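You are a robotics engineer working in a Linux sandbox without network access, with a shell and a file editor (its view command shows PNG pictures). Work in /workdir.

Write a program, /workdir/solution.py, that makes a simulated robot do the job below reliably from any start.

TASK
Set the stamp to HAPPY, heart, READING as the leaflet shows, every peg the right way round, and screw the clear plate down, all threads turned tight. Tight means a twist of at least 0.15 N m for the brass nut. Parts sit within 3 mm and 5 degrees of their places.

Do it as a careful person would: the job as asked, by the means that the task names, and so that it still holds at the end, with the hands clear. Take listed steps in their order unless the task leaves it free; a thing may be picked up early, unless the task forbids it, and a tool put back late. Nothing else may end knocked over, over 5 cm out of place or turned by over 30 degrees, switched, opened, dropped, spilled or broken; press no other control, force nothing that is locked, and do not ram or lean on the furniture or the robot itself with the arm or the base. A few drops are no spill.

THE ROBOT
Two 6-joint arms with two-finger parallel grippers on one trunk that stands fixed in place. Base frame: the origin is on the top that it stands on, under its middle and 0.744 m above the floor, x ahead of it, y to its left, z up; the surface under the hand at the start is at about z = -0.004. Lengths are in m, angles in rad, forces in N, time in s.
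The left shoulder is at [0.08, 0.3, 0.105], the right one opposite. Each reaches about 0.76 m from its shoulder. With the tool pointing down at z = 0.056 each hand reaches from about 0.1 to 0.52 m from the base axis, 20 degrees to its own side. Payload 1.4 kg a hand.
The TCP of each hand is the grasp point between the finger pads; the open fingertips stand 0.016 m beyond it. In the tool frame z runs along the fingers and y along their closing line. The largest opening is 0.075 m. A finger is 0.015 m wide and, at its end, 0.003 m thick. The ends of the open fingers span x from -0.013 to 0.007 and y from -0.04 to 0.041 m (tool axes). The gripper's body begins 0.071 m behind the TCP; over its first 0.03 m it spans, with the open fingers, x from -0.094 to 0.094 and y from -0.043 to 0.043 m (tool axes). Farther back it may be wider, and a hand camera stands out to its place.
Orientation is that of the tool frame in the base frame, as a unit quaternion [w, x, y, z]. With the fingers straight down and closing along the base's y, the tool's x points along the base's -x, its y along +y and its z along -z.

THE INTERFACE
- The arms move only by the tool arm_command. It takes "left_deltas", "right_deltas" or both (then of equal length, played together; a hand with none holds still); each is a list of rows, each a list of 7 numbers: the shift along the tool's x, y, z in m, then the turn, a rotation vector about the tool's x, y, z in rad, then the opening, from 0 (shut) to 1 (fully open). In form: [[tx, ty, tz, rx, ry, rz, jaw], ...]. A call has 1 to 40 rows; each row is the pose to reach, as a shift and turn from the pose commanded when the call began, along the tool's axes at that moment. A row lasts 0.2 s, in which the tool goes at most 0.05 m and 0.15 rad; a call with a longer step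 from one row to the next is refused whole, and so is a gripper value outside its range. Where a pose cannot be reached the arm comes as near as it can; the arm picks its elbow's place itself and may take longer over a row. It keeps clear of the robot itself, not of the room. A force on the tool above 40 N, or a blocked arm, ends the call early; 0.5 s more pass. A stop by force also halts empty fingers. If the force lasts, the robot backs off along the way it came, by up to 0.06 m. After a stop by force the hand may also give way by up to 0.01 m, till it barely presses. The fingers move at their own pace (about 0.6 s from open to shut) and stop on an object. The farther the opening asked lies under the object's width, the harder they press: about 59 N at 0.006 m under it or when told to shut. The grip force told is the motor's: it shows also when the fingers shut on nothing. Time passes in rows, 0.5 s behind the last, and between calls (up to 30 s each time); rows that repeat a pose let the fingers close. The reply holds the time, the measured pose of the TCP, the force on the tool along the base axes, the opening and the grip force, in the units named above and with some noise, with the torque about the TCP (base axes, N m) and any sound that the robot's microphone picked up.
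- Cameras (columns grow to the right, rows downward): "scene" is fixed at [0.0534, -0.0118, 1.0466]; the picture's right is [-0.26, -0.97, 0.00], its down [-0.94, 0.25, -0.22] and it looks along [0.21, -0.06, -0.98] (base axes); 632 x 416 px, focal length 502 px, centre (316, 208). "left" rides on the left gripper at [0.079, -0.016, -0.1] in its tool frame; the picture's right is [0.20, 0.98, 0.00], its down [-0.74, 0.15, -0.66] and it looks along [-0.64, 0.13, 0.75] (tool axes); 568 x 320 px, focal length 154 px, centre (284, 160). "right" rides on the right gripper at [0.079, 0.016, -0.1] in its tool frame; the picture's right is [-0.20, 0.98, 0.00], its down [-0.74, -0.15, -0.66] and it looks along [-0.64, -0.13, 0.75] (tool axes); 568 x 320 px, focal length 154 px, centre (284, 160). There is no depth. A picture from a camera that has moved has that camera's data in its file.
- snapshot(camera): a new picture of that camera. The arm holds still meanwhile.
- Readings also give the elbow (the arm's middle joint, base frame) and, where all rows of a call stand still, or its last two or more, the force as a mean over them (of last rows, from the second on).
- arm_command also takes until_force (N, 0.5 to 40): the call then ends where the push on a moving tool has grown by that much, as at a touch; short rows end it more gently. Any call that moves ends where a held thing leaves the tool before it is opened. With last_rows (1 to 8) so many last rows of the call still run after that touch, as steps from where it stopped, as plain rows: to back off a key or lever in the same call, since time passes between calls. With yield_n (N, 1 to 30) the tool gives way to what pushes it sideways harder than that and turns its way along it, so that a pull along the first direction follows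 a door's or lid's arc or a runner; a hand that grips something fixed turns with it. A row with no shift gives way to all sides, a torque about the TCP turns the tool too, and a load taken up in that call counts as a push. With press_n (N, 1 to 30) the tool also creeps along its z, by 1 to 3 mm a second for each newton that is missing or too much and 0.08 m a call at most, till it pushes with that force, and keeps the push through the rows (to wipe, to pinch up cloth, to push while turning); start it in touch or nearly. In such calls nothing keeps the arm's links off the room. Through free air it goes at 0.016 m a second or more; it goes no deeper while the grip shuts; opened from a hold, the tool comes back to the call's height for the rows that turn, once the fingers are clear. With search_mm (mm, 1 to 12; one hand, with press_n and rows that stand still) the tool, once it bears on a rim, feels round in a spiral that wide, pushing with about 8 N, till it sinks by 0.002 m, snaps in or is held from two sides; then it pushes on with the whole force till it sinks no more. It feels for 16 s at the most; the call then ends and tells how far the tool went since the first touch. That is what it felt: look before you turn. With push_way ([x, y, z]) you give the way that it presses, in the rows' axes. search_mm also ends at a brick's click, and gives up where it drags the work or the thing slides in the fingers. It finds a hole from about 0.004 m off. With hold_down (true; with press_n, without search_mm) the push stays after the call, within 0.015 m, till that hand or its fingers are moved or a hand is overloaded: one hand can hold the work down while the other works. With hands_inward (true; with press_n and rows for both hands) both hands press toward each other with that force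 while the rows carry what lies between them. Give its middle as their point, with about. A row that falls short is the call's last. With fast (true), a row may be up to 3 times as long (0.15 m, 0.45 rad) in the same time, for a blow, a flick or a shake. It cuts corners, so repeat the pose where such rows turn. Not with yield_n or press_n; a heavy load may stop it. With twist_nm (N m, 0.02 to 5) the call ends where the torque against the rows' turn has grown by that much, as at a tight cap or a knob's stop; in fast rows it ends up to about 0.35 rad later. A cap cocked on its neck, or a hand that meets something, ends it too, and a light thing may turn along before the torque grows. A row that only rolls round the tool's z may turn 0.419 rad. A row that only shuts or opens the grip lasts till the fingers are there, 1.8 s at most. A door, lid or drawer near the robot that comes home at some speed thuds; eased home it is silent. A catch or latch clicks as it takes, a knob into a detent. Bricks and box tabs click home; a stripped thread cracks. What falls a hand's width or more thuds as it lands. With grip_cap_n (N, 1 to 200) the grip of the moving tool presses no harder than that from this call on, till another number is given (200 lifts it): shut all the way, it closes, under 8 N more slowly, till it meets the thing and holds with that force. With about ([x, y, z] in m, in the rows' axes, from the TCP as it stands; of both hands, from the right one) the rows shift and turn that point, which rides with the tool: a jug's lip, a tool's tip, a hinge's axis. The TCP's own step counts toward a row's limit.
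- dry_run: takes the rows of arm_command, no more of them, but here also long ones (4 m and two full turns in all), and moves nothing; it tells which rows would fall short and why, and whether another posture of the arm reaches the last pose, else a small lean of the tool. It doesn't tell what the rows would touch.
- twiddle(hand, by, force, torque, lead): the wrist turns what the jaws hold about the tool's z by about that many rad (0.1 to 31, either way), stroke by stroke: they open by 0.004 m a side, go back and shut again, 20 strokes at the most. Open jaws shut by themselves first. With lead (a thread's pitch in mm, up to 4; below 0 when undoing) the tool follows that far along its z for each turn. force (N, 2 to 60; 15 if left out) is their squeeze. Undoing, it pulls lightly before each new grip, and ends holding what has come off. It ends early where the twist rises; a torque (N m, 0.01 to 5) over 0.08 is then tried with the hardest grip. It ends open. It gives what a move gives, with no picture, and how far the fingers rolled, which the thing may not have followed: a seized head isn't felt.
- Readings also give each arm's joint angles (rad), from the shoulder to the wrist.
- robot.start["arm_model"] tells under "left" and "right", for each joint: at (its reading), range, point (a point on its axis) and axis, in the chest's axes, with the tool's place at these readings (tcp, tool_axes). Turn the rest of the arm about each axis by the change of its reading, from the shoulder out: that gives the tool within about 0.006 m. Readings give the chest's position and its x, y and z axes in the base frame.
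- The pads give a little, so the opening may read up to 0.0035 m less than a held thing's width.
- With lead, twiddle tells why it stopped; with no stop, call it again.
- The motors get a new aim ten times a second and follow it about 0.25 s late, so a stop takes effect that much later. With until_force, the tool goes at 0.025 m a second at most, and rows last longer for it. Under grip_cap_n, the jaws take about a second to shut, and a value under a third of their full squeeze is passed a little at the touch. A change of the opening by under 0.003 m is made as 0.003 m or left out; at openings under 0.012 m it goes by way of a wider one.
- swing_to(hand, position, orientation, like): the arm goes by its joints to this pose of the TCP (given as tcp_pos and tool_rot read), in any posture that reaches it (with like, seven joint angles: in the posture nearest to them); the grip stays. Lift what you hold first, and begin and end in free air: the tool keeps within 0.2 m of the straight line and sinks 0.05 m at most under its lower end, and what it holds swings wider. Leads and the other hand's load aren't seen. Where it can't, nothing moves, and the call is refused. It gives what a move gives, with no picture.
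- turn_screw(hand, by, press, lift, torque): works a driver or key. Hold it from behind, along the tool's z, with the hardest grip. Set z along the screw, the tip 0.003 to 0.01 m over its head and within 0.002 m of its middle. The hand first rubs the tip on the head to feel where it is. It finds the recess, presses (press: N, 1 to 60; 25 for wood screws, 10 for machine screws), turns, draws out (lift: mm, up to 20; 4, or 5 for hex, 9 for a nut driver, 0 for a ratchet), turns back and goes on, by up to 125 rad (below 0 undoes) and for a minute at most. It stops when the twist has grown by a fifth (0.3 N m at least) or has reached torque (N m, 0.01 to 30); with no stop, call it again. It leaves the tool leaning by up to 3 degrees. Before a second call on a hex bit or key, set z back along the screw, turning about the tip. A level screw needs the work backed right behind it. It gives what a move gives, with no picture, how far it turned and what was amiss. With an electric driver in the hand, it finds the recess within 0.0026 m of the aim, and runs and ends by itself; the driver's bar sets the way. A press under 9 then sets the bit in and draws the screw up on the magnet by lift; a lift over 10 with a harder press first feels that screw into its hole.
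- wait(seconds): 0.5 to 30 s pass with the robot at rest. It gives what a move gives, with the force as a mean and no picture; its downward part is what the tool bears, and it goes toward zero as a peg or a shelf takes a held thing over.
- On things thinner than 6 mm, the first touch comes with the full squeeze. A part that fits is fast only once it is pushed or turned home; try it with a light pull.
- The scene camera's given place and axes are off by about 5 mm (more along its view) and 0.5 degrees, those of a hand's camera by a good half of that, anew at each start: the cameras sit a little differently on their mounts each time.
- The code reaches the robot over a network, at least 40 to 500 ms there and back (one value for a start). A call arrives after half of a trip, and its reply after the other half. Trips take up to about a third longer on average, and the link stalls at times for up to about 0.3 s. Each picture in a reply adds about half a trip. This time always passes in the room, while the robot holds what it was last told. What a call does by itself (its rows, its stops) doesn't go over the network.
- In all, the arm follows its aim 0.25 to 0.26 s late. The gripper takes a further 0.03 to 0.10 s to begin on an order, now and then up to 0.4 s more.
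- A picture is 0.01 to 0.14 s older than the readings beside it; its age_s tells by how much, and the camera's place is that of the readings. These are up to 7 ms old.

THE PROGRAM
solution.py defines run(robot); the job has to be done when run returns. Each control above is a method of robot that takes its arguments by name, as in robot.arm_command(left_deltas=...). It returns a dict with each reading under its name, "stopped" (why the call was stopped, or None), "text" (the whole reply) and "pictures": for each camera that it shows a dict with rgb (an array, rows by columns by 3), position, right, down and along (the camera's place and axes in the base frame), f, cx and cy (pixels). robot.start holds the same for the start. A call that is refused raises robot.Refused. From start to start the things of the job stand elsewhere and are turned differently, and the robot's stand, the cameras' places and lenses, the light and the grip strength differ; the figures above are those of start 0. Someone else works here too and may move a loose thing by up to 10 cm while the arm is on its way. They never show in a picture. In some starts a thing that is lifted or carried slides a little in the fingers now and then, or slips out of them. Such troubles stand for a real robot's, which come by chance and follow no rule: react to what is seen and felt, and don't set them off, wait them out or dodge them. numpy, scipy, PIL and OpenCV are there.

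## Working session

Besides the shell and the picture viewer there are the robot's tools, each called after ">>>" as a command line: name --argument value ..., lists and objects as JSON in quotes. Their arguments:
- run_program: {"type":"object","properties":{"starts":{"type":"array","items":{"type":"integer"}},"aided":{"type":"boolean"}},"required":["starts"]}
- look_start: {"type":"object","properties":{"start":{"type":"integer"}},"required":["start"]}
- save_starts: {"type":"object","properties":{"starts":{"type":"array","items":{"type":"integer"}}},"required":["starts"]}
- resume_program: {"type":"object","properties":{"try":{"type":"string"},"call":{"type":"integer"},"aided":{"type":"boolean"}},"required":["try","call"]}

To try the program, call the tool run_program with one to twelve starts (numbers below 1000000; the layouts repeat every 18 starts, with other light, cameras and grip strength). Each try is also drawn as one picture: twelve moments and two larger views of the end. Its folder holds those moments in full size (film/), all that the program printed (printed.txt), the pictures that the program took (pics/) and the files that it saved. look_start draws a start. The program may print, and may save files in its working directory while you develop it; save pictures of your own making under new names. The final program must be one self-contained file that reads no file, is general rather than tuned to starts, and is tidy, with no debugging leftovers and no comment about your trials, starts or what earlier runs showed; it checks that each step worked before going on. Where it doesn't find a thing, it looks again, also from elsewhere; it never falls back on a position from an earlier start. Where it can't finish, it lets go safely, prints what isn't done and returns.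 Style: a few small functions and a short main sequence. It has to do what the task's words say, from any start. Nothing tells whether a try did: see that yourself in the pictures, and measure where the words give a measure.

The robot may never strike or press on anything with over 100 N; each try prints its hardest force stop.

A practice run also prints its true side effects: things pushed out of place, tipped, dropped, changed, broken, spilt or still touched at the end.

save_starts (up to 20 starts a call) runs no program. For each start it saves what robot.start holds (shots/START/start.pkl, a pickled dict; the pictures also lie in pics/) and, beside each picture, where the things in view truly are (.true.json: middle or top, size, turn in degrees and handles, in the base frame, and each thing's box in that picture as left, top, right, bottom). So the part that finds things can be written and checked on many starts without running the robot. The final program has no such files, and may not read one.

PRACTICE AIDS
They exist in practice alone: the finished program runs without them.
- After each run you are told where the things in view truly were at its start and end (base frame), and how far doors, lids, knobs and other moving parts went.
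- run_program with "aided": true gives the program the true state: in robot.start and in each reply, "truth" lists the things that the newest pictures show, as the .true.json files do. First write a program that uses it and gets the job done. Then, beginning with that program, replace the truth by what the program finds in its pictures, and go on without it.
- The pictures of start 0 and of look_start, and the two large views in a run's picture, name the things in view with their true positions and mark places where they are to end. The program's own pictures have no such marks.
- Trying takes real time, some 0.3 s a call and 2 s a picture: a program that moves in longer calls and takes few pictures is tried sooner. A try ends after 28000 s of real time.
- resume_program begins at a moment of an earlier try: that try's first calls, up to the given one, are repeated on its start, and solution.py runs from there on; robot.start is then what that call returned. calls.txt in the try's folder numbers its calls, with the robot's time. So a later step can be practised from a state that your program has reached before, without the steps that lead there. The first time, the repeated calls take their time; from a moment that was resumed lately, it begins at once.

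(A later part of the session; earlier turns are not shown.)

```bash
cd /workdir && cat src/45_plan.py src/50_hand.py src/60_job.py dev/x1.py dev/hook.py dev/mk.sh
```

```text
# ---------------------------------------------------------------- planning

HOVER = 0.04
PINCH = np.array([0.6, 0, 9.8]) * MM


@lru_cache
def hand_points(opening):
    return np.unique(np.vstack([wires(part, 5) for part in hand_parts(opening)]).round(4), axis=0)


@lru_cache
def grasps_of(shape):
    """Tool poses in a part's frame, each with a cost for its awkwardness."""
    tilts = np.radians(np.arange(-120, 121, 15) if shape is PEG else [-40, -25, -12, 0, 12, 25] + [40] * (shape is NUT))
    side, tilt, back = np.transpose(list(product(range(shape.sides), tilts, (0, 4 * MM))))
    grasps = shifted("z", -shape.depth) @ turned("z", side * 2 * np.pi / shape.sides) @ turned("y", np.pi + tilt)
    return grasps @ pose(-PINCH) @ shifted("z", -back), 0.1 * abs(tilt) + 40 * back


def opening_for(thing):
    return round(thing.size * thing.shape.width + 11 * MM, 3)


def stance_costs(arm, tools, opening, relief):
    """How awkward each tool pose is; endless where it can't be reached from above without touching something."""
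    slack = np.minimum(*(arm.slack(arm.joints_for(shifted("z", rise) @ tools)) for rise in (0, HOVER)))
    costs = np.where(slack > 0.05, 2 * np.maximum(0.15 - slack, 0) + 1 + tools[:, 2, 2], np.inf)
    outline, reached = hand_points(opening), np.flatnonzero(slack > 0.05)
    for some in np.array_split(reached, len(reached) // 500 + 1):
        tips, body = (apply(tools[some], outline[(outline[:, 2] > -16 * MM) == front]) for front in (True, False))
        tight, crowded, blocked = ((points[..., 2] < relief.at(points, within) + over * MM).any(1)
                                   for points, within, over in ((tips, 2, 1), (tips, 6, 1), (body, 8, 5)))
        costs[some] += np.where(tight | blocked, np.inf, 0.3 * crowded)
    return costs


def free_places(table, thing, relief):
    """Poses in which a part can be set down on flat, open ground between the racks' outer edges."""
    rests = [np.eye(4)] if thing.upright or thing.shape is not PEG else [np.eye(4), nearest_lying(thing.T)]
    places, middle = [], table.area.mean(0)
    for rest, _ in product(rests, range(900)):
        spot = middle + (DICE.choice(table.area) - middle) * [0.9, 0.7, 0] + DICE.uniform(-0.03, 0.03, 3)
        T = pose(spot * [1, 1, 0], [0, 0, DICE.uniform(-np.pi, np.pi)]) @ rest
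        hull = apply(T, thing.hull)
        rim = hull + 10 * MM * np.sign(hull - hull.mean(0))
        level = relief.at(rim, 20 if thing.shape is PEG else 10).max()
        if level < min(relief.at(rim).min() + 1.5 * MM, 10 * MM):
            places.append(shifted("z", level - hull[:, 2].min()) @ T)
    return places


def nearest_lying(T):
    return max(turned("y", np.pi / 2) @ turned("z", np.arange(4) * np.pi / 2), key=lambda rest: rest[2, :3] @ T[2, :3])


def next_move(table, thing, goals):
    """The arm, grasp and place for the first leg of a part's best way to a goal, and whether it is the last leg.

    Without goals, any place where the part stands upright will do.
    """
    relief, (grasps, awkward) = table.relief(without=thing), grasps_of(thing.shape)
    for stops in [], None:
        places = np.array([thing.T, *goals, *(free_places(table, thing, relief) if stops is None else stops)])
        tools = places[:, None] @ grasps
        steep, costs = tools[..., 2, 2] < -0.45, np.full((len(places), len(table.arms), len(grasps)), np.inf)
        for k, arm in enumerate(table.arms):
            costs[:, k][steep] = stance_costs(arm, tools[steep], opening_for(thing), relief)
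        costs += awkward + DICE.uniform(0, 0.01 + 0.3 * table.setbacks, costs.shape[1:])
        number = np.arange(len(places))
        final = (number > 0) & (number <= len(goals) if len(goals) else places[:, 2, 2] > 0.9)
        costs[final] += 4 * bool(len(goals)) * (1 + grasps[:, 2, 2])
        rest = np.where(final, 0, np.inf)[:, None, None]
        for _ in range(3):
            rest[1:] = np.minimum(rest, 1 + (costs + (costs + rest).min(0)).min((1, 2), keepdims=True))[1:]
        total = costs[0] + costs + rest
        place, k, grasp = np.unravel_index(total.argmin(), total.shape)
        if total.min() < (np.inf if stops is None else 1):
            note('plan', thing.name, table.arms[k].side, 'cost', round(total.min(), 2), 'tilt', np.degrees(np.arcsin(grasps[grasp, 2, 0])).round(), final[place]) #DEV
            return table.arms[k], grasps[grasp], places[place], final[place]
    raise Trouble(f"no hand can bring the {thing.name} to its place")


def route(arm, end, points, relief):
    """Joint postures that lead to the end with these points of the hand well clear of everything."""
    def clearance(path):
        spots = apply(arm.tool_at(np.vstack([np.linspace(a, b, 30) for a, b in zip(path, path[1:])])), points)
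        return (spots[..., 2] - relief.at(spots, 16)).min() if arm.slack(np.array(path)).min() > 0 else -9

    def tucked(q):
        return arm.posture(q[0] * arm.outward, 0.3, 0.2, 0.15, 0, q[5])

    paths = []
    for via, lift in product((False, True), (0.03, 0.05, 0.07, 0.1, 0.13)):
        ends = [q - np.eye(6)[1] * min(lift / norm(arm.frames(q)[-1][:2, 3]), 0.5) * (arm.tool_at(q)[2, 3] < 0.14)
                for q in (arm.goal, end)]
        paths.append([ends[0], *map(tucked, ends * via), ends[1]])
        if clearance(paths[-1]) > 0.025:
            return [*paths[-1], end]
    note('tight route', max(map(clearance, paths))) #DEV
    return [*max(paths, key=clearance), end]


# ---------------------------------------------------------------- handling parts

class Hand:
    """An arm at work on the table, corrected by what its camera sees."""

    def __init__(self, table, arm):
        self.table, self.arm, self.held = table, arm, None
        self.aim, self.bias, self.slop = None, np.zeros(6), np.zeros(6)

    def swing(self, end):
        points = hand_points(self.arm.opening)
        if self.held:
            points = np.vstack([points, apply(self.hold, self.held.hull)])
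        self.arm.follow(route(self.arm, end, points, self.table.relief(without=self.held)), pace=0.025)
        self.aim, self.bias, self.slop = None, np.zeros(6), np.zeros(6)

    def travel(self, T):
        self.swing(self.arm.joints_for(T))
        self.aim = T

    def go(self, *poses, pace=0.008):
        """Moves the tool straight through these poses, allowing for the misses seen so far."""
        path = [self.arm.tool_at(self.arm.goal)]
        for self.aim in poses:
            T = nudged(self.aim, self.bias)
            distance, angle = gap(path[-1], T)
            path += list(between(path[-1], T, int(max(distance / 0.012, angle / 0.12)) + 1))
        self.arm.follow(self.arm.joints_for(np.array(path[1:])), pace)

    def glance(self, learn=1):
        """Takes a picture, places it by the things that it shows, and learns how far the tool missed its aim."""
        view, things = self.arm.look(), self.table.things
        view.give, view.slop = np.repeat([2 * MM, 0.008], 3), self.slop.copy()
        view.place()
        near = [thing for thing in things if thing is not self.held and norm(thing.middle - view.tool[:3, 3]) < 0.22]
        for reach in 4, 2.5, 1.5:
            if self.held:
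                self.held.T = view.tool @ self.hold
            adjust([edge_sight(view, thing, things, reach) for thing in near if thing.shape is not LEAFLET], (reach, 2), (View,))
        self.view, self.slop = view, view.slop
        self.miss = np.r_[(view.tool - self.aim)[:3, 3], turn_of(view.tool @ inv(self.aim))]
        self.bias = np.clip(self.bias - 0.9 * self.miss * learn, -np.repeat([0.025, 0.1], 3), np.repeat([0.025, 0.1], 3))
        note('miss', (self.miss * 1000).round(1), 'slop', (self.slop * 1000).round(1)) #DEV
        if self.held:
            self.see_held()
        KEEP.setdefault('views', {})[len(TAP.log)] = (view.T, view.tool, [(t.shape.name, t.T, t.size, t.name) for t in things], things.index(self.held) if self.held else None) #DEV

    def see_held(self):
        """Finds how the part sits in the fingers, where it may have slid."""
        part, view = self.held, self.view
        if self.arm.width < 0.6 * part.size * part.shape.width:
            self.held = None
            raise Trouble(f"the {part.name} slipped out of the fingers")
        others, fits = [thing for thing in self.table.things if thing is not part], []
        for lead, give in (0.03, [0.6, 0.6, 0.1, 3, 5, 4]), (0, [1.5, 0.6, 5, 5, 100, 5]):
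            trial = Thing(part.shape, view.tool @ self.hold, part.size)
            trial.expect(trial.T, np.array(give) / 1000, view.tool)
            rate = partial(self.likeness, view) if self.likeness else partial(agreement, trial, [view], others)
            fits.append((lead + search(trial, rate), trial.T))
        score, part.T = max(fits, key=lambda fit: fit[0])
        D = inv(view.tool) @ part.T; note('  held', [round(float(f[0]), 2) for f in fits], ((D - self.hold)[:3, 3] * 1000).round(1), (turn_of(D @ inv(self.hold)) * 1000).round(), self.arm.width) #DEV
        self.hold = inv(view.tool) @ part.T

    def see(self, thing):
        """Follows a thing on the table in the last picture; it may have been moved."""
        for spread in 0.5, 4:
            trial = Thing(thing.shape, thing.T, thing.size)
            trial.expect(thing.T, [spread * MM, spread * MM, 0.1 * MM, 0.001, 0.001, spread * 0.025])
            others = [other for other in self.table.things if other is not thing]
            if spread > 1:
                search(trial, partial(agreement, trial, [self.view], others))
            score = refine(trial, [self.view], others, (2, 1.5))
            note('  see', thing.name, round(score, 2), ((trial.T - thing.T)[:3, 3] * 1000).round(1)) #DEV
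            if score > 0.3:
                thing.T = trial.T
                return
        raise Trouble(f"the {thing.name} is no longer where it was")

    def pick(self, part, grasp):
        self.arm.opening = opening_for(part)
        self.travel(shifted("z", HOVER) @ part.T @ grasp)
        for rises in [0.024], [0], [0.008, 0], [0.008, 0], None:
            self.glance()
            self.see(part)
            off = inv(self.view.tool) @ part.T @ grasp
            if not rises or norm(off[:3, 3]) < 2 * MM:
                break
            self.go(*shifted("z", rises) @ part.T @ grasp)
        label_shows = part.shape is PEG and apply(inv(part.T), self.view.T[:3, 3])[2] > 0.04
        self.likeness = label_shows and likeness(part, self.view)
        self.arm.grip(0, 40)
        note('grip', self.arm.width, part.size * part.shape.width, self.arm.reply[self.arm.side + '_grasp_force']) #DEV
        if abs(self.arm.width + 1.5 * MM - part.size * part.shape.width) > 3 * MM:
            raise Trouble(f"the fingers did not close on the {part.name}")
        self.held, self.hold = part, pose(off[:3, 3] * [1, 0, 1], turn_of(off) * [0, 1, 0]) @ inv(grasp)
        self.go(shifted("z", HOVER) @ self.aim)

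    def carry(self, T, *rises, pace=0.008):
        """Moves the held part through these heights over a pose."""
        self.go(*shifted("z", rises) @ T @ inv(self.hold), pace=pace)

    def release(self):
        part, self.held = self.held, None
        self.arm.grip(opening_for(part))
        self.go(shifted("z", HOVER) @ self.aim)
        self.glance()

    def put(self, place):
        part = self.held
        self.travel(shifted("z", HOVER) @ place @ inv(self.hold))
        for rise in 10 * MM, -MM, -MM, -MM:
            self.glance()
            if part.T[2, 3] < place[2, 3] + MM:
                break
            self.carry(place, rise, pace=0.005)
        level = levelled(part.T @ inv(place) @ pose(place[:3, 3]), place[2, 3])
        part.T = level @ pose(-place[:3, 3]) @ place
        self.release()
        self.see(part)

    def insert(self, seat, rim):
        """Lowers the held part past a rim that lies so high over its seat, trying anew while it lands on that rim."""
        part, holder = self.held, self.table.holder
        seat = inv(holder.T) @ seat
        self.travel(shifted("z", HOVER) @ holder.T @ seat @ inv(self.hold))
        for rises in [rim + 12 * MM], [rim + 4 * MM]:
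            self.glance()
            self.see(holder)
            self.carry(holder.T @ seat, *rises, pace=0.004)
        self.glance()
        for attempt in range(14):
            self.carry(holder.T @ seat, rim + 4 * MM, rim - 6 * MM, pace=0.003)
            self.glance(learn=np.array([1, 1, 0, 0, 0, 1]))
            self.see(holder)
            off = inv(holder.T @ seat) @ part.T
            note('PECK', part.name, attempt, (apply(off, [0, 0, -0.043 * part.size]) * 1000).round(1)[:2], round((off[2, 3] - rim) * 1000, 1), np.degrees(turn_of(off)).round(1), self.arm.reply[self.arm.side + '_force']) #DEV
            if off[2, 3] < rim - 3 * MM:
                return holder.T @ seat
        raise Trouble(f"the {part.name} did not go in")


# ---------------------------------------------------------------- the job

def park(hands, but=None):
    for hand in hands:
        if hand is not but and hand.aim is not None:
            hand.swing(hand.arm.parked)


def fetch(hands, part, seat=None):
    """Takes a part up so that it can reach its seat, setting it down on the way where a new grasp is needed."""
    table = hands[0].table
    for _ in range(5):
        arm, grasp, place, last = next_move(table, part, table.seats(*seat) if seat else [])
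        hand = hands[table.arms.index(arm)]
        park(hands, but=hand)
        hand.pick(part, grasp)
        if last:
            return hand, place
        hand.put(place)
    raise Trouble(f"no grasp on the {part.name} would do")


def set_peg(hands, peg, x, y):
    hand, seat = fetch(hands, peg, (x, y, 22, 1 + (peg.name in SAME_UPSIDE_DOWN)))
    seat = hand.insert(seat, 21 * MM * peg.size)
    hand.carry(seat, 7 * MM, pace=0.004)
    peg.T = seat
    hand.release()
    hand.see(peg)


def start(robot):
    table=Table([Arm(robot,s) for s in ("left","right")]); hands=[Hand(table,a) for a in table.arms]
    for a in table.arms: a.follow([a.parked])
    table.survey(); KEEP['errors']=[a.errors for a in table.arms]
    return table,hands
def run(robot):
    table,hands=start(robot)
    a=table.arms[0]
    for az in 0,-0.8:
      for roll,pitch in (0,0),(0.8,0),(1.57,0),(0,-0.4):
        Q=[a.posture(az,r,0.075,pitch,0,roll) for r in (0.24,0.2,0.18,0.16,0.14,0.12)]; Q=[q for q in Q if a.slack(q)>0]
        D=inv(a.frames(a.order)[-1])@a.frames(np.array(Q))[-1]
        r=robot.dry_run(left_deltas=np.c_[D[:,:3,3],turn_of(D),[0.4]*len(D)].tolist()); note('DRY',az,roll,pitch,len(Q),a.tool_at(Q[-1])[:3,3],r['text'][:330])
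    P=table.all(PEG)
    for n,x,y in SOCKETS:
        p=next(p for p in P if p.name==n); P.remove(p); set_peg(hands,p,x,y)


# ---- development wrapper
import pickle as _pickle, traceback as _tb, time as _time
np.set_printoptions(precision=4, suppress=True, linewidth=200)
class _Tap:
    def __init__(self, robot):
        self._robot, self.Refused, self.start, self.log, self.clock = robot, robot.Refused, robot.start, [], 0
    def __getattr__(self, name):
        def call(**kw):
            try: r = getattr(self._robot, name)(**kw)
            except self.Refused as e:
                self.log.append((name, kw, str(e))); raise
            self.log.append((name, kw, _lean(r))); self.clock = r.get("clock", self.clock); return r
        return call
def _lean(r):
    r = dict(r)
    if r.get("pictures"): r["pictures"] = {c: {k: v for k, v in p.items() if k != "rgb"} for c, p in r["pictures"].items()}
    return r
NOTES = []; KEEP = {}
def note(*a):
    NOTES.append(f"[{len(TAP.log)} {TAP.clock:.0f}s] " + " ".join(str(x) for x in a))
_run = run
def run(robot):
    global TAP
    TAP = _Tap(robot); t0 = _time.process_time()
    try: _run(TAP)
    except Exception: print(_tb.format_exc()[-900:])
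    finally:
        note("cpu", round(_time.process_time() - t0))
        _pickle.dump((_lean(robot.start), TAP.log, KEEP), open("log.pkl", "wb")); open("notes.txt", "w").write("\n".join(NOTES) + "\n")
#!/bin/bash
# mk.sh [extra files] : build solution.py with the dev hook
cd /workdir; cat src/*.py "$@" dev/hook.py > solution.py; python3 -m py_compile solution.py
```

```bash
cd /workdir && cat src/20_view.py src/30_fit.py src/35_search.py
```

```text
# ---------------------------------------------------------------- pictures

class View:
    """A picture from a hand's camera, placed by the arm's calibration."""

    def __init__(self, arm, picture):
        self.arm, self.motors, self.way, self.opening = arm, arm.motors, arm.way, arm.width
        self.rgb = picture["rgb"]
        self.size = np.array(self.rgb.shape[1::-1])
        self.K = np.array([[picture["f"], 0, picture["cx"] - 0.5], [0, picture["f"], picture["cy"] - 0.5], [0, 0, 1]])
        self.slop, self.give = np.zeros(6), np.repeat([0.3 * MM, 0.001], 3)
        self.place()

    def place(self):
        """Finds the camera's pose, and how it changes with each of the arm's errors."""
        errors = self.arm.errors + 1e-5 * np.eye(31, 30, -1).reshape(-1, 5, 6)
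        tools = self.arm.tool_at(self.motors + errors[:, 3] * self.way, errors)
        cameras = tools @ self.arm.mount @ pose(errors[:, 4, :3], errors[:, 4, 3:])
        self.slopes = np.c_[cameras[1:, :3, 3] - cameras[0, :3, 3], turn_of(cameras[1:] @ inv(cameras[0]))].T / 1e-5
        self.T = nudged(cameras[0], self.slop)
        self.tool = self.T @ inv(cameras[0]) @ tools[0]
        self.__dict__.pop("clear", None)

    def project(self, points):
        spots = apply(inv(self.T), points) @ self.K.T
        return spots[..., :2] / np.maximum(spots[..., 2:], 1e-3)

    def hit(self, pixels, level):
        """Where the rays through these pixels meet a level."""
        rays = np.c_[pixels, np.ones(len(pixels))] @ (self.T[:3, :3] @ inv(self.K)).T
        return self.T[:3, 3] + rays * (level - self.T[2, 3]) / np.minimum(rays[:, 2:], -0.05)

    def plane(self, T, unit):
        """The map from a plane, counted in this unit, into the picture."""
        return (self.K @ (inv(self.T) @ T)[:3])[:, [0, 1, 3]] * [unit, unit, 1]

    def from_above(self, image, corner, cell, count):
        return sample(image, mapped(self.plane(corner, cell), np.mgrid[:count, :count].T))

    def soft(self):
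        return cv2.GaussianBlur(np.float32(self.rgb), (0, 0), 0.55)

    @cached_property
    def white(self):
        return self.soft() @ np.float32([0.1, 0.4, 0.5])

    @cached_property
    def grain(self):
        xx, _, yy = slopes_of(self.soft())
        return np.percentile((xx + yy)[self.clear], 35)

    @cached_property
    def field(self):
        return edge_field(self.soft(), self.grain)

    @cached_property
    def labels(self):
        return upright_labels(self)

    @cached_property
    def clear(self):
        """The pixels that the hand itself doesn't cover."""
        clear = np.pad(np.ones(self.size[::-1] - 4, np.uint8), 2)
        for part in hand_parts(self.opening)[:-1]:
            cv2.fillConvexPoly(clear, cv2.convexHull(np.int32(self.project(apply(self.tool, part)).round())), 0)
        return cv2.erode(clear, np.ones((3, 3))) > 0

    def sees(self, points, things):
        """Which points are in the picture, hidden neither by the hand nor by these things."""
        into, half = blocks_of(things)
        start, half = apply(into, points), half[:, None] - 0.4 * MM
        ray = apply(into, self.T[None, :3, 3]) - start + 1e-12
        enter, leave = np.sort([(-half - start) / ray, (half - start) / ray], 0)
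        hidden = (np.maximum(enter.max(-1), 0) < leave.min(-1)).any(0)
        return ~hidden & (sample(np.uint8(self.clear), self.project(points)[None])[0] > 0)


def sample(image, pixels, how=cv2.INTER_LINEAR):
    return cv2.remap(image, np.float32(np.clip(pixels, -9, 9999)), None, how, borderMode=cv2.BORDER_REPLICATE)


def nudged(T, step, axes=np.eye(3)):
    """A pose shifted, and turned about its own origin, along the given axes."""
    return pose(T[:3, 3] + step[..., :3] @ axes.T, step[..., 3:6] @ axes.T) @ pose(-T[:3, 3]) @ T


# ---------------------------------------------------------------- fitting shapes to pictures

def label_sight(peg, fit):
    """The corners of a read label, as points of the peg tied to pixels."""
    points = np.c_[SQUARE * HEAD, [0] * 4]
    turns = [np.roll(mapped(fit.H, SQUARE), k, 0) for k in range(4)]
    pixels = min(turns, key=lambda corners: norm(corners - fit.view.project(peg.place(points))))
    return fit.view, peg, np.repeat(points, 2, 0), np.repeat(pixels, 2, 0), np.tile(np.eye(2), (4, 1)) / 0.35


def edge_sight(view, thing, others, reach):
    """Points on a thing's edges, each tied to the picture's nearest edge within so many pixels."""
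    edges = thing.shape.edges[view.sees(thing.place(thing.shape.edges[:, :3]), [thing, *others])]
    if not len(edges):
        return None
    pixels = view.project(thing.place(edges[:, :3]))
    along = view.project(thing.place(edges[:, :3] + 1e-4 * edges[:, 3:])) - pixels
    along /= norm(along, axis=1, keepdims=True) + 1e-12
    across, steps, soft = along[:, ::-1] * [1, -1], np.arange(-reach - 1.5, reach + 1.6, 0.5), view.soft()
    comb = pixels[:, None] + steps[:, None] * across[:, None]
    profile = sum(sample(soft, comb + k * along[:, None], cv2.INTER_CUBIC) for k in (-1, 0, 1)) / 3
    rise = norm(profile[:, 2:] - profile[:, :-2], axis=2)
    crest = (rise[:, 1:-1] >= rise[:, 2:]) & (rise[:, 1:-1] > rise[:, :-2])
    best = np.argmax(crest * np.sqrt(rise[:, 1:-1]) * np.exp(-0.5 * (steps[2:-2] / reach) ** 2), 1)
    before, top, after = (rise[np.arange(len(edges)), best + k] for k in range(3))
    offset = steps[best + 2] + 0.25 * np.clip((before - after) / np.minimum(before - 2 * top + after, -1e-6), -1, 1)
    trust = crest.any(1) * top ** 2 / (top ** 2 + 100) / 0.4
    return view, thing, edges[:, :3], pixels + offset[:, None] * across, across * trust[:, None]


def misses(view, thing, points, pixels, across):
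    return ((view.project(thing.place(points)) - pixels) * across).sum(1)


def sight_slopes(view, thing, points, pixels, across):
    """How a sight's misses change with the thing's pose and size, the camera's pose and the arm's errors."""
    X = thing.place(points)
    seen = apply(inv(view.T), X)
    pull = np.c_[across, -(across * seen[:, :2]).sum(1) / seen[:, 2]] * view.K[0, 0] / seen[:, 2:] @ view.T[:3, :3].T
    arm, axes = X - thing.T[:3, 3], thing.prior.axes
    camera = -np.c_[pull, np.cross(X - view.T[:3, 3], pull)]
    return {Thing: np.c_[pull @ axes, np.cross(arm, pull) @ axes, (arm * pull).sum(1)], View: camera, Arm: camera @ view.slopes}


def strain(node):
    """How far an unknown stands from what is expected of it, and how far it may."""
    if isinstance(node, Arm):
        return (node.errors - USUAL_ERRORS).ravel(), ERROR_SPREAD.ravel()
    if isinstance(node, View):
        return node.slop, node.give
    prior = node.prior
    shift, turn = node.T[:3, 3] - prior.T[:3, 3], turn_of(node.T @ inv(prior.T))
    return np.r_[shift @ prior.axes, turn @ prior.axes, np.log(node.size / prior.size)], prior.give


def adjust(sights, tolerances=(2, 1.5, 1.5), free=(Thing,)):
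    """Corrects the things, the views or the arms, as told by free, until they agree with the sights."""
    sights = list(filter(None, sights))
    involved = [[node for node in (thing, view, view.arm) if isinstance(node, free)] for view, thing, *_ in sights]
    nodes = list(dict.fromkeys(node for group in involved for node in group))
    counts = [len(strain(node)[0]) for node in nodes]
    slots = dict(zip(nodes, np.split(np.arange(sum(counts)), np.cumsum(counts, dtype=int))))
    for tolerance in tolerances if sights else ():
        off, give = (np.concatenate(part) for part in zip(*map(strain, nodes)))
        A, b = np.diag(give ** -2), off / give ** 2
        for sight, group in zip(sights, involved):
            miss, slopes = misses(*sight), sight_slopes(*sight)
            J = np.hstack([slopes[type(node)] for node in group])
            weighted, slot = J.T / (1 + (miss / tolerance) ** 2), np.concatenate([slots[node] for node in group])
            A[np.ix_(slot, slot)] += weighted @ J
            b[slot] += weighted @ miss
        steps = -solve(A, b)
        for node in sorted(nodes, key=lambda node: not isinstance(node, Arm)):
            step = steps[slots[node]]
            if isinstance(node, Arm):
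                node.errors += step.reshape(5, 6)
            elif isinstance(node, View):
                node.slop += step
                node.place()
            else:
                node.T, node.size = nudged(node.T, step, node.prior.axes), node.size * np.exp(step[6])


def label_pose(fit, level=LABEL_LEVEL):
    corners = fit.view.hit(mapped(fit.H, SQUARE), level)
    return pose(corners.mean(0), [0, 0, np.angle((corners[:, :2] @ [1, 1j]) @ (SQUARE @ [1, -1j]))])


def pegs_from(fits, spread):
    """Gathers label readings into pegs; the readings of one peg vote on its name and heading."""
    pegs, sights = [], []
    spots = np.reshape([label_pose(fit)[:3, 3] for fit in fits], (-1, 3))
    names, votes = np.array([fit.name for fit in fits]), np.array([min(fit.area, 300) / fit.miss ** 2 for fit in fits])
    facing = np.exp([1j * heading(label_pose(fit)) * (1 + (fit.name in SAME_UPSIDE_DOWN)) for fit in fits])
    apart = norm(spots - spots[:, None], axis=2)
    alike = (apart < spread) & (names == names[:, None]) & (abs(facing - facing[:, None]) < 0.8)
    while votes.any():
        best = np.argmax((alike @ votes + 0.01 * votes) * (votes > 0))
        group = np.flatnonzero(alike[best] & (votes > 0))
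        votes[alike[best] | (apart[best] < 13 * MM)] = 0
        if len(group) > 1:
            pegs.append(Thing(PEG, label_pose(fits[best]), name=fits[best].name))
            sights += [label_sight(pegs[-1], fits[i]) for i in group]
    return pegs, sights


# ---------------------------------------------------------------- searching for shapes

def slopes_of(image):
    gx, gy = (cv2.Sobel(image, cv2.CV_32F, *order, scale=0.125) for order in ((1, 0), (0, 1)))
    return [cv2.transform(a * b, np.ones((1, 3))) for a, b in ((gx, gx), (gx, gy), (gy, gy))]


def edge_field(image, grain):
    """Each pixel's edge direction, by its doubled angle; all edges well above the grain count alike."""
    xx, xy, yy = slopes_of(image)
    return np.dstack([yy - xx, -2 * xy]) / (xx + yy + 6 * grain + 6)[..., None]


def doubled(directions):
    x, y = directions[..., 0], directions[..., 1]
    return np.stack([x * x - y * y, 2 * x * y], -1) / (x * x + y * y + 1e-18)[..., None]


class EdgeMap:
    """The edges on which many views agree, at any level over a part of the table."""

    CELL = 1.25 * MM

    def __init__(self, views, low, high):
        self.low, self.size = np.array(low[:2]), np.int32(np.subtract(high, low)[:2] / self.CELL) // 2 * 2
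        self.layers, self.levels, self.explained = [], {}, -1
        spots = (np.mgrid[:440, :440].T - 220) * self.CELL
        for view in views:
            corner, height = pose([*view.T[:2, 3] + spots[0, 0], 0.02]), view.T[2, 3] - 0.02
            weight = view.from_above(np.uint8(view.clear), corner, self.CELL, 440)
            weight = np.float32(weight * height / (height ** 2 + (spots ** 2).sum(2)) ** 2)[..., None]
            field = edge_field(view.from_above(view.soft(), corner, self.CELL, 440), view.grain)
            self.layers.append((view.T[:3, 3], np.dstack([field * weight, weight])))

    def at(self, millimetres):
        if millimetres not in self.levels:
            total = np.zeros((*self.size[::-1], 3), np.float32)
            for eye, layer in self.layers:
                scale = (eye[2] - millimetres * MM) / (eye[2] - 0.02)
                corner = (eye[:2] - self.low) / self.CELL - 220 * scale
                total += cv2.warpAffine(layer, np.c_[scale * np.eye(2), corner], self.size)
            self.levels[millimetres] = np.float16(total[..., :2] / (total[..., 2:] + 40))
        return np.float32(self.levels[millimetres]) * (self.explained < (millimetres - 3) * MM)

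    def explain(self, things):
        """Leaves out the edges that these things account for."""
        spots = self.low + np.mgrid[:self.size[0], :self.size[1]].T * self.CELL
        self.explained = Relief(things).at(spots, 2)[..., None]

    def find(self, shape, size, rest, count, turns):
        """The likeliest poses of a shape that rests as given, at any place and turned by up to so many turns."""
        points, along = apply(rest, size * shape.edges[:, :3]), shape.edges[:, 3:] @ rest[:3, :3].T
        into, half = blocks_of([Thing(shape, rest, size)])
        covered = (abs(apply(into, points + [0, 0, 5 * MM])) < half[:, None] + MM).all(-1).any(0)
        points, along = (part[~covered & (abs(along[:, 2]) < 0.95)] for part in (points, along))
        radius, level = norm(points[:, :2], axis=1).max(), np.median(points[:, 2]) / MM
        levels = round(level) + 3 * np.int32(np.round((points[:, 2] / MM - level) / 3))
        shrink = 2 if radius > 0.08 else 1
        cell, (columns, rows) = self.CELL * shrink, self.size // shrink
        rim, best, which = int(radius / cell) + 2, np.float32(0), 0
        fields = {level: [np.pad(cv2.resize(part, (columns, rows), interpolation=cv2.INTER_AREA), rim)
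                          for part in cv2.split(self.at(level))] for level in set(levels)}
        for angle in np.arange(0, 2 * np.pi * turns, 1.5 * cell / radius):
            score, T = np.zeros((rows, columns), np.float32), turned("z", angle)
            for (x, y, _), weights, level in zip(np.int32(apply(T, points) / cell + rim + 0.5), doubled(apply(T, along)), levels):
                for part, weight in zip(fields[level], weights):
                    cv2.scaleAdd(part[y:y + rows, x:x + columns], weight / len(points), score, score)
            best, which = np.maximum(score, best), np.where(score > best, angle, which)
        found = sorted(peaks(best, 0.1, 11), key=lambda at: -best[tuple(at)])[:count]
        first = self.low + (cell - self.CELL) / 2
        return [(best[y, x], pose([*first + np.array([x, y]) * cell, 0], [0, 0, which[y, x]]) @ rest) for y, x in found]


def best_views(thing, views, count=12):
    """The views that show most of a thing from nearest."""
    points = thing.place(thing.shape.edges[::3, :3])
    worth = [(sample(np.uint8(view.clear), view.project(points)[None]) / norm(points - view.T[:3, 3], axis=1) ** 2).mean()
             for view in views]
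    return [views[i] for i in np.argsort(worth)[::-1][:count] if worth[i] > 0.2 * max(worth)]


def agreement(thing, views, others, poses=None, blur=0):
    """How well the pictures' edges follow a thing's visible edges (up to 1), for each of some poses."""
    poses = thing.T[None] if poses is None else poses
    total, count = np.zeros(len(poses)), 0.1 * len(views) * len(thing.shape.edges) + 1
    for view in views:
        edges = thing.shape.edges[view.sees(thing.place(thing.shape.edges[:, :3]), [thing, *others])]
        if len(edges):
            pixels, ahead = (view.project(apply(poses, thing.size * edges[:, :3] + k * edges[:, 3:])) for k in (0, 1e-4))
            field = cv2.GaussianBlur(view.field, (0, 0), blur) if blur > 0.5 else view.field
            total += (sample(field, pixels) * doubled(ahead - pixels)).sum((1, 2))
            count += len(edges)
    return total / count


def hole_darkness(nut, views):
    """How much darker a nut's hole looks than the brass round it, from 0 to 1."""
    points = nut.place(np.vstack([[0, 0, -0.5 * MM], circle(0, 0, 7.5, 8)[0][:, :3]]))
    rays = [view.T[:3, 3] - points[0] for view in views]
    shades = [sample(view.rgb, view.project(points)[None])[0].sum(1) + 1
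              for view, ray in zip(views, rays) if ray @ nut.T[:3, 2] > 0.45 * norm(ray)]
    return np.clip(2 - 2 * np.median([shade[0] / shade[1:].min() for shade in shades] or 1), 0, 1)


def likeness(peg, before):
    """A measure of how much a peg's label, in another view and for each of some poses, looks as it does in this one."""
    spots = grid(*[np.linspace(-0.41, 0.41, 18) * HEAD * peg.size] * 2, 0)
    shading = np.linalg.qr(np.c_[spots + [0, 0, 1], spots[:, :2] ** 2])[0]

    def pattern(view, poses):
        shades = np.log(sample(view.white, view.project(apply(poses, spots)), cv2.INTER_CUBIC).clip(0) + 20)
        shades -= shades @ shading @ shading.T
        return shades / (norm(shades, axis=1, keepdims=True) + 1e-6)

    known = pattern(before, peg.T[None])[0]
    return lambda view, poses, _: pattern(view, poses) @ known


def search(thing, rate, rounds=8):
    """Rates many poses round the expected one, in ever narrower spreads; keeps the best and gives its rating."""
    prior = thing.prior
    steps = DICE.normal(size=(600, 6)) * prior.give[:6] * (np.arange(600) > 0)[:, None]
    for left_to_go in range(rounds - 1, -1, -1):
        score = rate(nudged(prior.T, steps, prior.axes), 1.5 * left_to_go / rounds)
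        score -= 0.003 * ((steps / prior.give[:6]) ** 2).sum(1)
        best = steps[np.argsort(-score)[:25]]
        thing.T = nudged(prior.T, best[0], prior.axes)
        steps = np.vstack([best, DICE.choice(best, 175) + 0.5 * best.std(0) * DICE.normal(size=(175, 6))])
    return score.max()


def refine(thing, views, others, reaches=(2, 1.5, 1.5), sights=()):
    """Fits a thing to the edges near it and tells how well it then agrees with them."""
    for reach in reaches:
        adjust([*sights, *(edge_sight(view, thing, others, reach) for view in views)])
    return agreement(thing, views, others)[0]
```

```bash
cd /workdir && cat src/40_table.py; cut -c1-170 src/25_labels.py | grep -v '^    "' 
```

```text
# ---------------------------------------------------------------- mapping the table

FLAT = [0.02, 0.02, 0.0007, 0.002, 0.002, 0.1]
# A shape, how many there are, the least score, how far off a hint may be, and its ways to rest: levels, tilt, turns.
SOUGHT = [
    (PEG, 18, 0.6, [0.001, 0.001, 0.002, 0.02, 0.02, 0.1], [((43, 49), (0, 0, 0), 0.25)]),
    (PLATE, 1, 0.56, [0.003, 0.003, 0.004, 0.15, 0.1, 0.04], [((31, 37, 43, 48, 74), (0, 0, 0), 0.5), ((39,), (0.33, 0, 0), 1)]),
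    (NUT, 2, 0.8, [0.002, 0.002, 0.003, 0.2, 0.2, 1e-4], [((13, 19, 66), (0, 0, 0), 0.01), ((15, 21), (0, 0.68, 0), 1)]),
    (PEG, 18, 0.58, [0.002, 0.002, 0.002, 0.1, 0.1, 0.08], [((9, 15, 26, 31), (0, np.pi / 2, 0), 1)]),
]


def grid(xs, ys, z):
    return np.array(list(product(xs, ys, [z])))


def levelled(T, level):
    return pose([*T[:2, 3], level], [0, 0, heading(T)])


def film(arm, targets, count):
    views = []
    for q in arm.views_of(targets, count):
        arm.follow([q])
        views.append(arm.look())
    arm.follow([arm.parked])
    return views


def work_area(left, right):
    """Points all over the mats of the two racks, and round them."""
    x, y, _ = left.middle - right.middle
    half = np.hypot(x, y) / 2 + 0.2
    return apply(pose((left.middle + right.middle) / 2, [0, 0, np.arctan2(-x, y)]),
                 grid(np.linspace(-0.19, 0.19, 8), np.linspace(-half, half, 17), 0.015))


def calibrate_on_labels(views):
    fits = [fit for view in views for fit in view.labels]
    single = [fit for fit in fits if fit.name not in ("A", "P")]
    for some, spread, tolerances in (single, 0.06, (300, 100, 30)), (fits, 0.02, (30,)), (fits, 0.008, ()):
        pegs, sights = pegs_from(some, spread)
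        for peg in pegs:
            peg.expect(peg.T, [0.1, 0.1, 0.004, 0.02, 0.02, 1], growth=0.1)
        adjust(sights, tolerances + (10, 5, 3, 2), (Thing, View, Arm))
    if len(pegs) < 5:
        raise Trouble("too few labels were seen")
    return pegs, sights


def find_fixtures(edges, size, floor):
    """The holder and the two racks, on a table at this level."""
    holder = edges.find(HOLDER, size, shifted("z", floor + HOLDER_TOP * size), 1, 1)
    racks = edges.find(RACKS[0], size, pose([0, 0, floor + RACK_TOP * size], [0, 0, -np.pi]), 2, 0.5)
    if len(holder + racks) < 3:
        raise Trouble("the holder or a rack was not found")
    racks.sort(key=lambda found: -found[1][1, 3])
    fixtures = [Thing(shape, T, size) for shape, (_, T) in zip([HOLDER, *RACKS], holder + racks)]
    for thing, level in zip(fixtures, (HOLDER_TOP, RACK_TOP, RACK_TOP)):
        thing.expect(levelled(thing.T, level * size), FLAT, growth=0.03)
    return fixtures


def calibrate(views, area):
    """Corrects both arms' errors so that the table is the level 0; gives the holder and the racks."""
    pegs, sights = calibrate_on_labels(views)
    size = np.median([peg.size for peg in pegs])
    fixtures = find_fixtures(EdgeMap(views, area.min(0), area.max(0)), size, LABEL_LEVEL - 0.0485 * size)
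    for peg in pegs:
        peg.expect(peg.T, [0.1, 0.1, 0.1, 0.02, 0.02, 1], growth=0.1)
    for reach in 3, 2, 1.5:
        outlines = [edge_sight(view, thing, pegs, reach) for thing in fixtures for view in best_views(thing, views, 24)]
        adjust(sights + outlines, (3, 2), (Thing, View, Arm))
    if min(agreement(thing, best_views(thing, views), pegs)[0] for thing in fixtures) < 0.45:
        raise Trouble("the pictures don't agree on the holder and the racks")
    return fixtures


class Table:
    """What stands where on the table, as last seen."""

    def __init__(self, arms):
        self.arms, self.things, self.setbacks = arms, [], 0
        feet = [(*arm.base[:2, 3] / MM, top, *sides, top) for arm in arms for top, *sides in ((25, 140, 220), (500, 110, 110))]
        self.trunk = Thing(Shape("trunk", [[]], feet + [(0, 0, 900, 90, 90, 900), (20, 0, 30, 130, 130, 30)]), np.eye(4))

    def all(self, shape):
        return [thing for thing in self.things if thing.shape is shape]

    @property
    def holder(self):
        return self.things[0]

    def relief(self, without=None):
        return Relief([self.trunk] + [thing for thing in self.things if thing is not without])

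    def seats(self, x, y, top, ways):
        """The poses of a part whose top is at this point of the holder, in mm, in so many equal ways."""
        return self.holder.T @ pose(np.array([x, y, top]) * MM * self.size) @ turned("z", np.arange(ways) * 2 * np.pi / ways)

    def survey(self):
        """Films the table with both hands and maps it; the first film also calibrates the arms."""
        views = self.film(self.area, 20) if self.things else self.first_films()
        self.map(views)
        if self.doubts:
            self.map(views + self.film(np.array(self.doubts), 9))

    def first_films(self):
        views, self.area = [], grid(np.linspace(0.1, 0.55, 9), np.linspace(-0.65, 0.65, 25), 0.025)
        for arm in self.arms:
            arm.errors = USUAL_ERRORS.copy()
        for count in 12 + 3 * self.setbacks, 16:
            views += self.film(self.area, count)
            fixtures = calibrate(views, self.area)
            self.area = work_area(*fixtures[1:])
        self.things = fixtures
        return views

    def film(self, targets, count):
        return [view for arm in self.arms for view in film(arm, targets, count)]

    def map(self, views):
        edges = EdgeMap(views, self.area.min(0) - 0.08, self.area.max(0) + [0.2, 0.08, 0])
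        known, self.things, self.size, self.doubts = self.all(PEG), self.things[:3], self.holder.size, []
        for thing in self.things:
            self.find_again(thing, edges, views, known)
        foot = turned("z", -np.pi / 5) @ turned("y", np.radians(-64))
        self.things += [Thing(LEAFLET, T) for _, T in edges.find(LEAFLET, 1, foot, 1, 0.2)]
        for shape, most, least, give, rests in SOUGHT:
            edges.explain(self.things)
            hints = [hint for levels, tilt, turns in rests for level in levels
                     for hint in edges.find(shape, self.size, pose([0, 0, level * MM * self.size], tilt), 25, turns)]
            fits = self.examine(shape, hints, least, give, views)
            for score, thing in fits:
                if score > least and len(self.all(shape)) < most and not thing.cuts(self.things):
                    self.things.append(thing)
                    thing.score = score #DEV
            if len(self.all(shape)) < most and rests is not SOUGHT[0][-1]:
                self.doubts += [thing.middle for _, thing in fits if not thing.cuts(self.things)]
            for score, thing in fits: #DEV
                if not thing.cuts(self.things): note('rejected', shape.name, round(score, 2), thing.T[:3, 3]); break #DEV
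        for peg in self.all(PEG):
            peg.scores = glyph_scores(peg, best_views(peg, views, 8), self.things) * peg.upright + self.hunch(peg, known)
        self.name_pegs()

    def find_again(self, thing, edges, views, pegs):
        """Follows the holder or a rack, which may have been shifted a little."""
        rest = pose([0, 0, thing.T[2, 3]], [0, 0, heading(thing.T) - np.pi / 3])
        poses = [thing.T] + [T for _, T in edges.find(thing.shape, thing.size, rest, 6, 1 / 3) if gap(T, thing.T)[0] < 0.2]
        trials = [Thing(thing.shape, T, thing.size) for T in poses]
        for trial in trials:
            trial.expect(trial.T, FLAT)
        thing.T = max(trials, key=lambda trial: refine(trial, best_views(trial, views), pegs)).T

    def examine(self, shape, hints, least, give, views):
        """Fits a shape at the likeliest hints; gives the fits with their scores, best first."""
        fits = []
        for hint, T in sorted(hints, key=lambda hint: -hint[0]):
            thing = Thing(shape, T, self.size)
            sure = [other for score, other in fits if score > least + 0.12]
            tries = sum(norm(other.middle - thing.middle) < 0.025 for _, other in fits if other not in sure)
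            if hint > 0.25 * least and len(fits) < len(sure) + 10 and tries < 3 and not thing.cuts(self.things + sure):
                thing.expect(T, give, T)
                near = best_views(thing, views, 10)
                search(thing, partial(agreement, thing, near, self.things + sure), 2 if give[3] < 0.05 else 10)
                score = hint / 2 + refine(thing, near, self.things + sure)
                fits.append((score + (0.35 * hole_darkness(thing, near) if shape is NUT else 0), thing))
        return sorted(fits, key=lambda fit: -fit[0])

    def hunch(self, peg, known):
        """A small lead for the letters of the nearer rack, and for the name that a peg had at this place."""
        left, right = (norm(rack.middle - peg.middle) for rack in self.things[1:3])
        before = [other.name for other in known if norm(other.middle - peg.middle) < 8 * MM]
        return np.array([[0.12 * ((name < "L") == (left < right)) + 0.3 * (name in before)] for name in NAMES])

    def name_pegs(self):
        """Shares the set's letters out among the pegs, and turns each peg's frame the way its letter reads."""
        pegs = self.all(PEG)
        kinds = [NAMES.index(name) for name in [*NAMES, "A", "P"]]
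        worth = np.reshape([peg.scores.max(1)[kinds] for peg in pegs], (-1, len(kinds)))
        for i, j in zip(*linear_sum_assignment(worth, maximize=True)):
            peg = pegs[i]
            peg.name = NAMES[kinds[j]]
            quarters = peg.scores[kinds[j], :2 if peg.name in SAME_UPSIDE_DOWN else 4].argmax()
            peg.T, peg.scores = peg.T @ turned("z", quarters * np.pi / 2), np.roll(peg.scores, -quarters, 1)


# ---------------------------------------------------------------- reading the pegs' labels

# The outlines of the letters, in hundredths of a label.
OUTLINES = {
         "4,24 -1,27 -4,25 -4,11",
         "-5,22 -4,-24 1,-26 4,-24 6,-10 0,-3 0,4 4,5 18,6",
         "0,25 -4,24 -4,11",
         "4,12 4,24 -1,27 -4,23 -4,12 18,-9 18,-27 11,-36",
}
NAMES = [*OUTLINES, "heart"]
SAME_UPSIDE_DOWN = ("H", "I", "N", "O", "S")
TEXEL = 0.025
TEXEL_AT = (np.arange(64) - 31.5) * TEXEL
TEXEL_TO_LABEL = np.array([[TEXEL, 0, TEXEL_AT[0]], [0, TEXEL, TEXEL_AT[0]], [0, 0, 1]])
QUARTER_TURN = np.array([[0, -1, 0], [1, 0, 0], [0, 0, 1]])


def glyph(name):
    if name == "heart":
        t = np.linspace(0, 2 * np.pi, 60)
        loops = [0.0238 * np.c_[16 * np.sin(t) ** 3, np.cos(np.outer(t, range(5))) @ [2.25, 13, -5, -2, -1]]]
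    else:
        loops = [0.01 * np.int32([point.split(",") for point in loop.split()]) for loop in OUTLINES[name].split(";")]
    sheet = cv2.fillPoly(np.zeros((512, 512), np.float32), [np.int32(511 + 16 * loop / TEXEL) for loop in loops], 1, shift=1)
    return cv2.resize(sheet, (64, 64), interpolation=cv2.INTER_AREA)


def label_surround():
    x, y = np.meshgrid(TEXEL_AT, TEXEL_AT)
    side = np.round(np.arctan2(y, x + 1e-6) / (np.pi / 2)) % 4
    return np.float32(np.dstack([(np.maximum(abs(x), abs(y)) > 0.5) & (side == k) for k in range(4)]))


GLYPHS = {name: glyph(name) for name in NAMES}
GLYPHS["any"] = np.mean([np.rot90(GLYPHS[name], k) for name in NAMES for k in (0, 2)], 0)
TURNED_GLYPHS = [np.dstack([np.rot90(GLYPHS[name], -k) for k in range(4)]) for name in NAMES]
SMALL_GLYPHS = np.hstack([cv2.resize(sheets, (32, 32), interpolation=cv2.INTER_AREA).reshape(-1, 4) for sheets in TURNED_GLYPHS])
SURROUND = label_surround()


def mapped(H, points):
    spots = np.asarray(points) @ H[:, :2].T + H[:, 2]
    return spots[..., :2] / np.maximum(spots[..., 2:], 1e-3)


def drawn(sheet, H, box):
    left, top, width, height = box
    M = np.array([[3, 0, 1 - 3 * left], [0, 3, 1 - 3 * top], [0, 0, 1]]) @ H @ TEXEL_TO_LABEL
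    fine = cv2.warpPerspective(sheet, M, (3 * width, 3 * height), borderMode=cv2.BORDER_REPLICATE)
    return cv2.GaussianBlur(fine, (0, 0), 2)[1::3, 1::3].reshape(height * width, -1)


def ridge(A, b, weight, stiffness):
    return solve((A.T * weight) @ A + np.diag(stiffness), (A.T * weight) @ b)


def align_label(view, H, name, rounds=4):
    for left_to_go in range(rounds, -1, -1):
        corners = mapped(H, SQUARE)
        x0, y0 = np.maximum(corners.min(0) - 3, 0).astype(int)
        x1, y1 = np.minimum(corners.max(0) + 5, view.size).astype(int)
        if not (6 < x1 - x0 < 90 and 6 < y1 - y0 < 90):
            return None
        box, seen = (x0, y0, x1 - x0, y1 - y0), view.white[y0:y1, x0:x1].ravel()
        surround = drawn(SURROUND, H, box)
        face = 1 - surround.sum(1)
        parts = np.c_[face, drawn(GLYPHS[name], H, box), surround]
        near = cv2.dilate(face.reshape(y1 - y0, -1), np.ones((3, 3))) > 0.3
        weight = (near & view.clear[y0:y1, x0:x1]).ravel() * (0.3 + 0.7 * face)
        plain = (parts @ ridge(parts, seen, weight, [1e-3] * 6)).reshape(near.shape)
        parts = np.c_[parts, (plain - cv2.GaussianBlur(plain, (0, 0), 1.2)).ravel()]
        shade = ridge(parts, seen, weight, [1e-3] * 6 + [300])
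        model = parts @ shade
        if left_to_go:
            gy, gx = np.reshape(np.gradient(model.reshape(near.shape)), (2, -1))
            middle = corners.mean(0)
            x, y = np.reshape(np.meshgrid(np.arange(x0, x1), np.arange(y0, y1)), (2, -1)) - middle[:, None]
            weight = weight / (1 + ((seen - model) / (0.25 * abs(shade[0]) + 1)) ** 2)
            slopes = np.c_[gx * x, gx * y, gx, gy * x, gy * y, gy]
            step = 0.85 * ridge(slopes, model - seen, weight, [2e3, 2e3, 30] * 2).reshape(2, 3)
            step[:, 2] -= step[:, :2] @ middle
            H = H + np.vstack([step, [0, 0, 0]]) @ H
    inner = (face > 0.9) & (weight > 0)
    if inner.sum() < 20 or not 0 < shade[0] < -4 * shade[1]:
        return None
    miss, surround = np.std((seen - model)[inner]) / (np.std(model[inner]) + 1), np.sort(shade[2:6])[2] / shade[0]
    good = miss < 0.4 and -shade[1] > 0.5 * shade[0] and surround < 0.8 and face.sum() > 80
    return SimpleNamespace(view=view, H=H, name=name, miss=miss, box=box, inner=inner, area=face.sum(),
                           surround=surround, good=good, ink=model - seen - parts[:, 1] * shade[1])


def read_label(view, H, guess="any"):
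    fit = align_label(view, H, guess, 3)
    if not fit or fit.surround > 0.9:
        return None
    inks = np.hstack([drawn(sheets, fit.H, fit.box) for sheets in TURNED_GLYPHS])[fit.inner]
    inks -= inks.mean(0)
    ranked = [(NAMES[i // 4], i % 4) for i in np.argsort(-fit.ink[fit.inner] @ inks / (norm(inks, axis=0) + 1e-6))]
    ranked = [(name, k) for name, k in ranked if k < 2 or name not in SAME_UPSIDE_DOWN]
    fits = [align_label(view, fit.H @ np.linalg.matrix_power(QUARTER_TURN, k), name) for name, k in ranked[:4]]
    best = min(filter(None, fits), key=lambda fit: fit.miss, default=None)
    return best if best and best.good else None


@lru_cache
def label_patterns(cell):
    patterns = []
    for name, step in ("any", 15), ("I", 15), ("heart", 30):
        for angle in np.radians(np.arange(12) * step):
            H = np.array([[17 * MM / cell, 0, 8], [0, 17 * MM / cell, 8], [0, 0, 1]]) @ turned("z", angle)[:3, :3]
            sheet = 1 - 0.6 * SURROUND.sum(2) - 0.85 * GLYPHS[name]
            patterns.append((name, angle, drawn(sheet, H, (0, 0, 17, 17)).reshape(17, 17)))
    return patterns


def upright_labels(view, cell=1.4 * MM):
    corner = pose([*view.T[:2, 3] - 186 * cell, LABEL_LEVEL])
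    flat = view.from_above(view.white, corner, cell, 372)
    patterns = label_patterns(cell)
    match = np.array([cv2.matchTemplate(flat, pattern, cv2.TM_CCOEFF_NORMED) for *_, pattern in patterns])
    fits = []
    for y, x in peaks(match.max(0), 0.5, 9):
        name, angle, _ = patterns[match[:, y, x].argmax()]
        T = corner @ pose([(x + 8) * cell, (y + 8) * cell, 0], [0, 0, angle])
        fits.append(read_label(view, view.plane(T, 17 * MM), name))
    return list(filter(None, fits))


def peaks(score, least, apart):
    return np.argwhere((score > least) & (score == cv2.dilate(score, np.ones((apart, apart)))))


def glyph_scores(peg, views, others):
    texels = np.c_[np.dstack(np.meshgrid(TEXEL_AT[1::2], TEXEL_AT[1::2])).reshape(-1, 2) - TEXEL / 2, [0] * 1024]
    points, total, count = peg.place(texels * HEAD), np.zeros(len(NAMES) * 4), 1e-9
    for view in views:
        spots, shown = view.project(points), (abs(texels).max(1) < 0.5) & view.sees(points, [peg, *others])
        pixels = np.unique(np.int32(spots[shown].round()), axis=0)
        dx, dy = np.float32(pixels.T[..., None] - spots.T[:, None])
        sharp, wide = (np.exp(-np.minimum((dx ** 2 + dy ** 2) / spread, 30)) for spread in (0.8, 2.6))
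        sharp, wide = (mix / mix.sum(1, keepdims=True) for mix in (sharp, wide))
        inner = sharp @ shown > 0.95
        if inner.sum() > 30:
            x, y = pixels[inner].T
            inks = np.stack([mix[inner] @ SMALL_GLYPHS for mix in (sharp, wide, wide * dx, wide * dy)])
            shading = np.linalg.qr(np.c_[x ** 0, x, y, wide[inner] @ shown])[0]
            seen, inks = (a - shading @ (shading.T @ a) for a in (view.white[y, x], np.vstack([inks, inks[:1] ** 2])))
            fit = ((seen @ np.linalg.qr(inks.T)[0]) ** 2).sum(1) / (seen @ seen + 1)
            total, count = total - len(x) * np.log(1.003 - fit * (seen @ inks[0] < 0)), count + len(x)
    return total.reshape(-1, 4) / count
```

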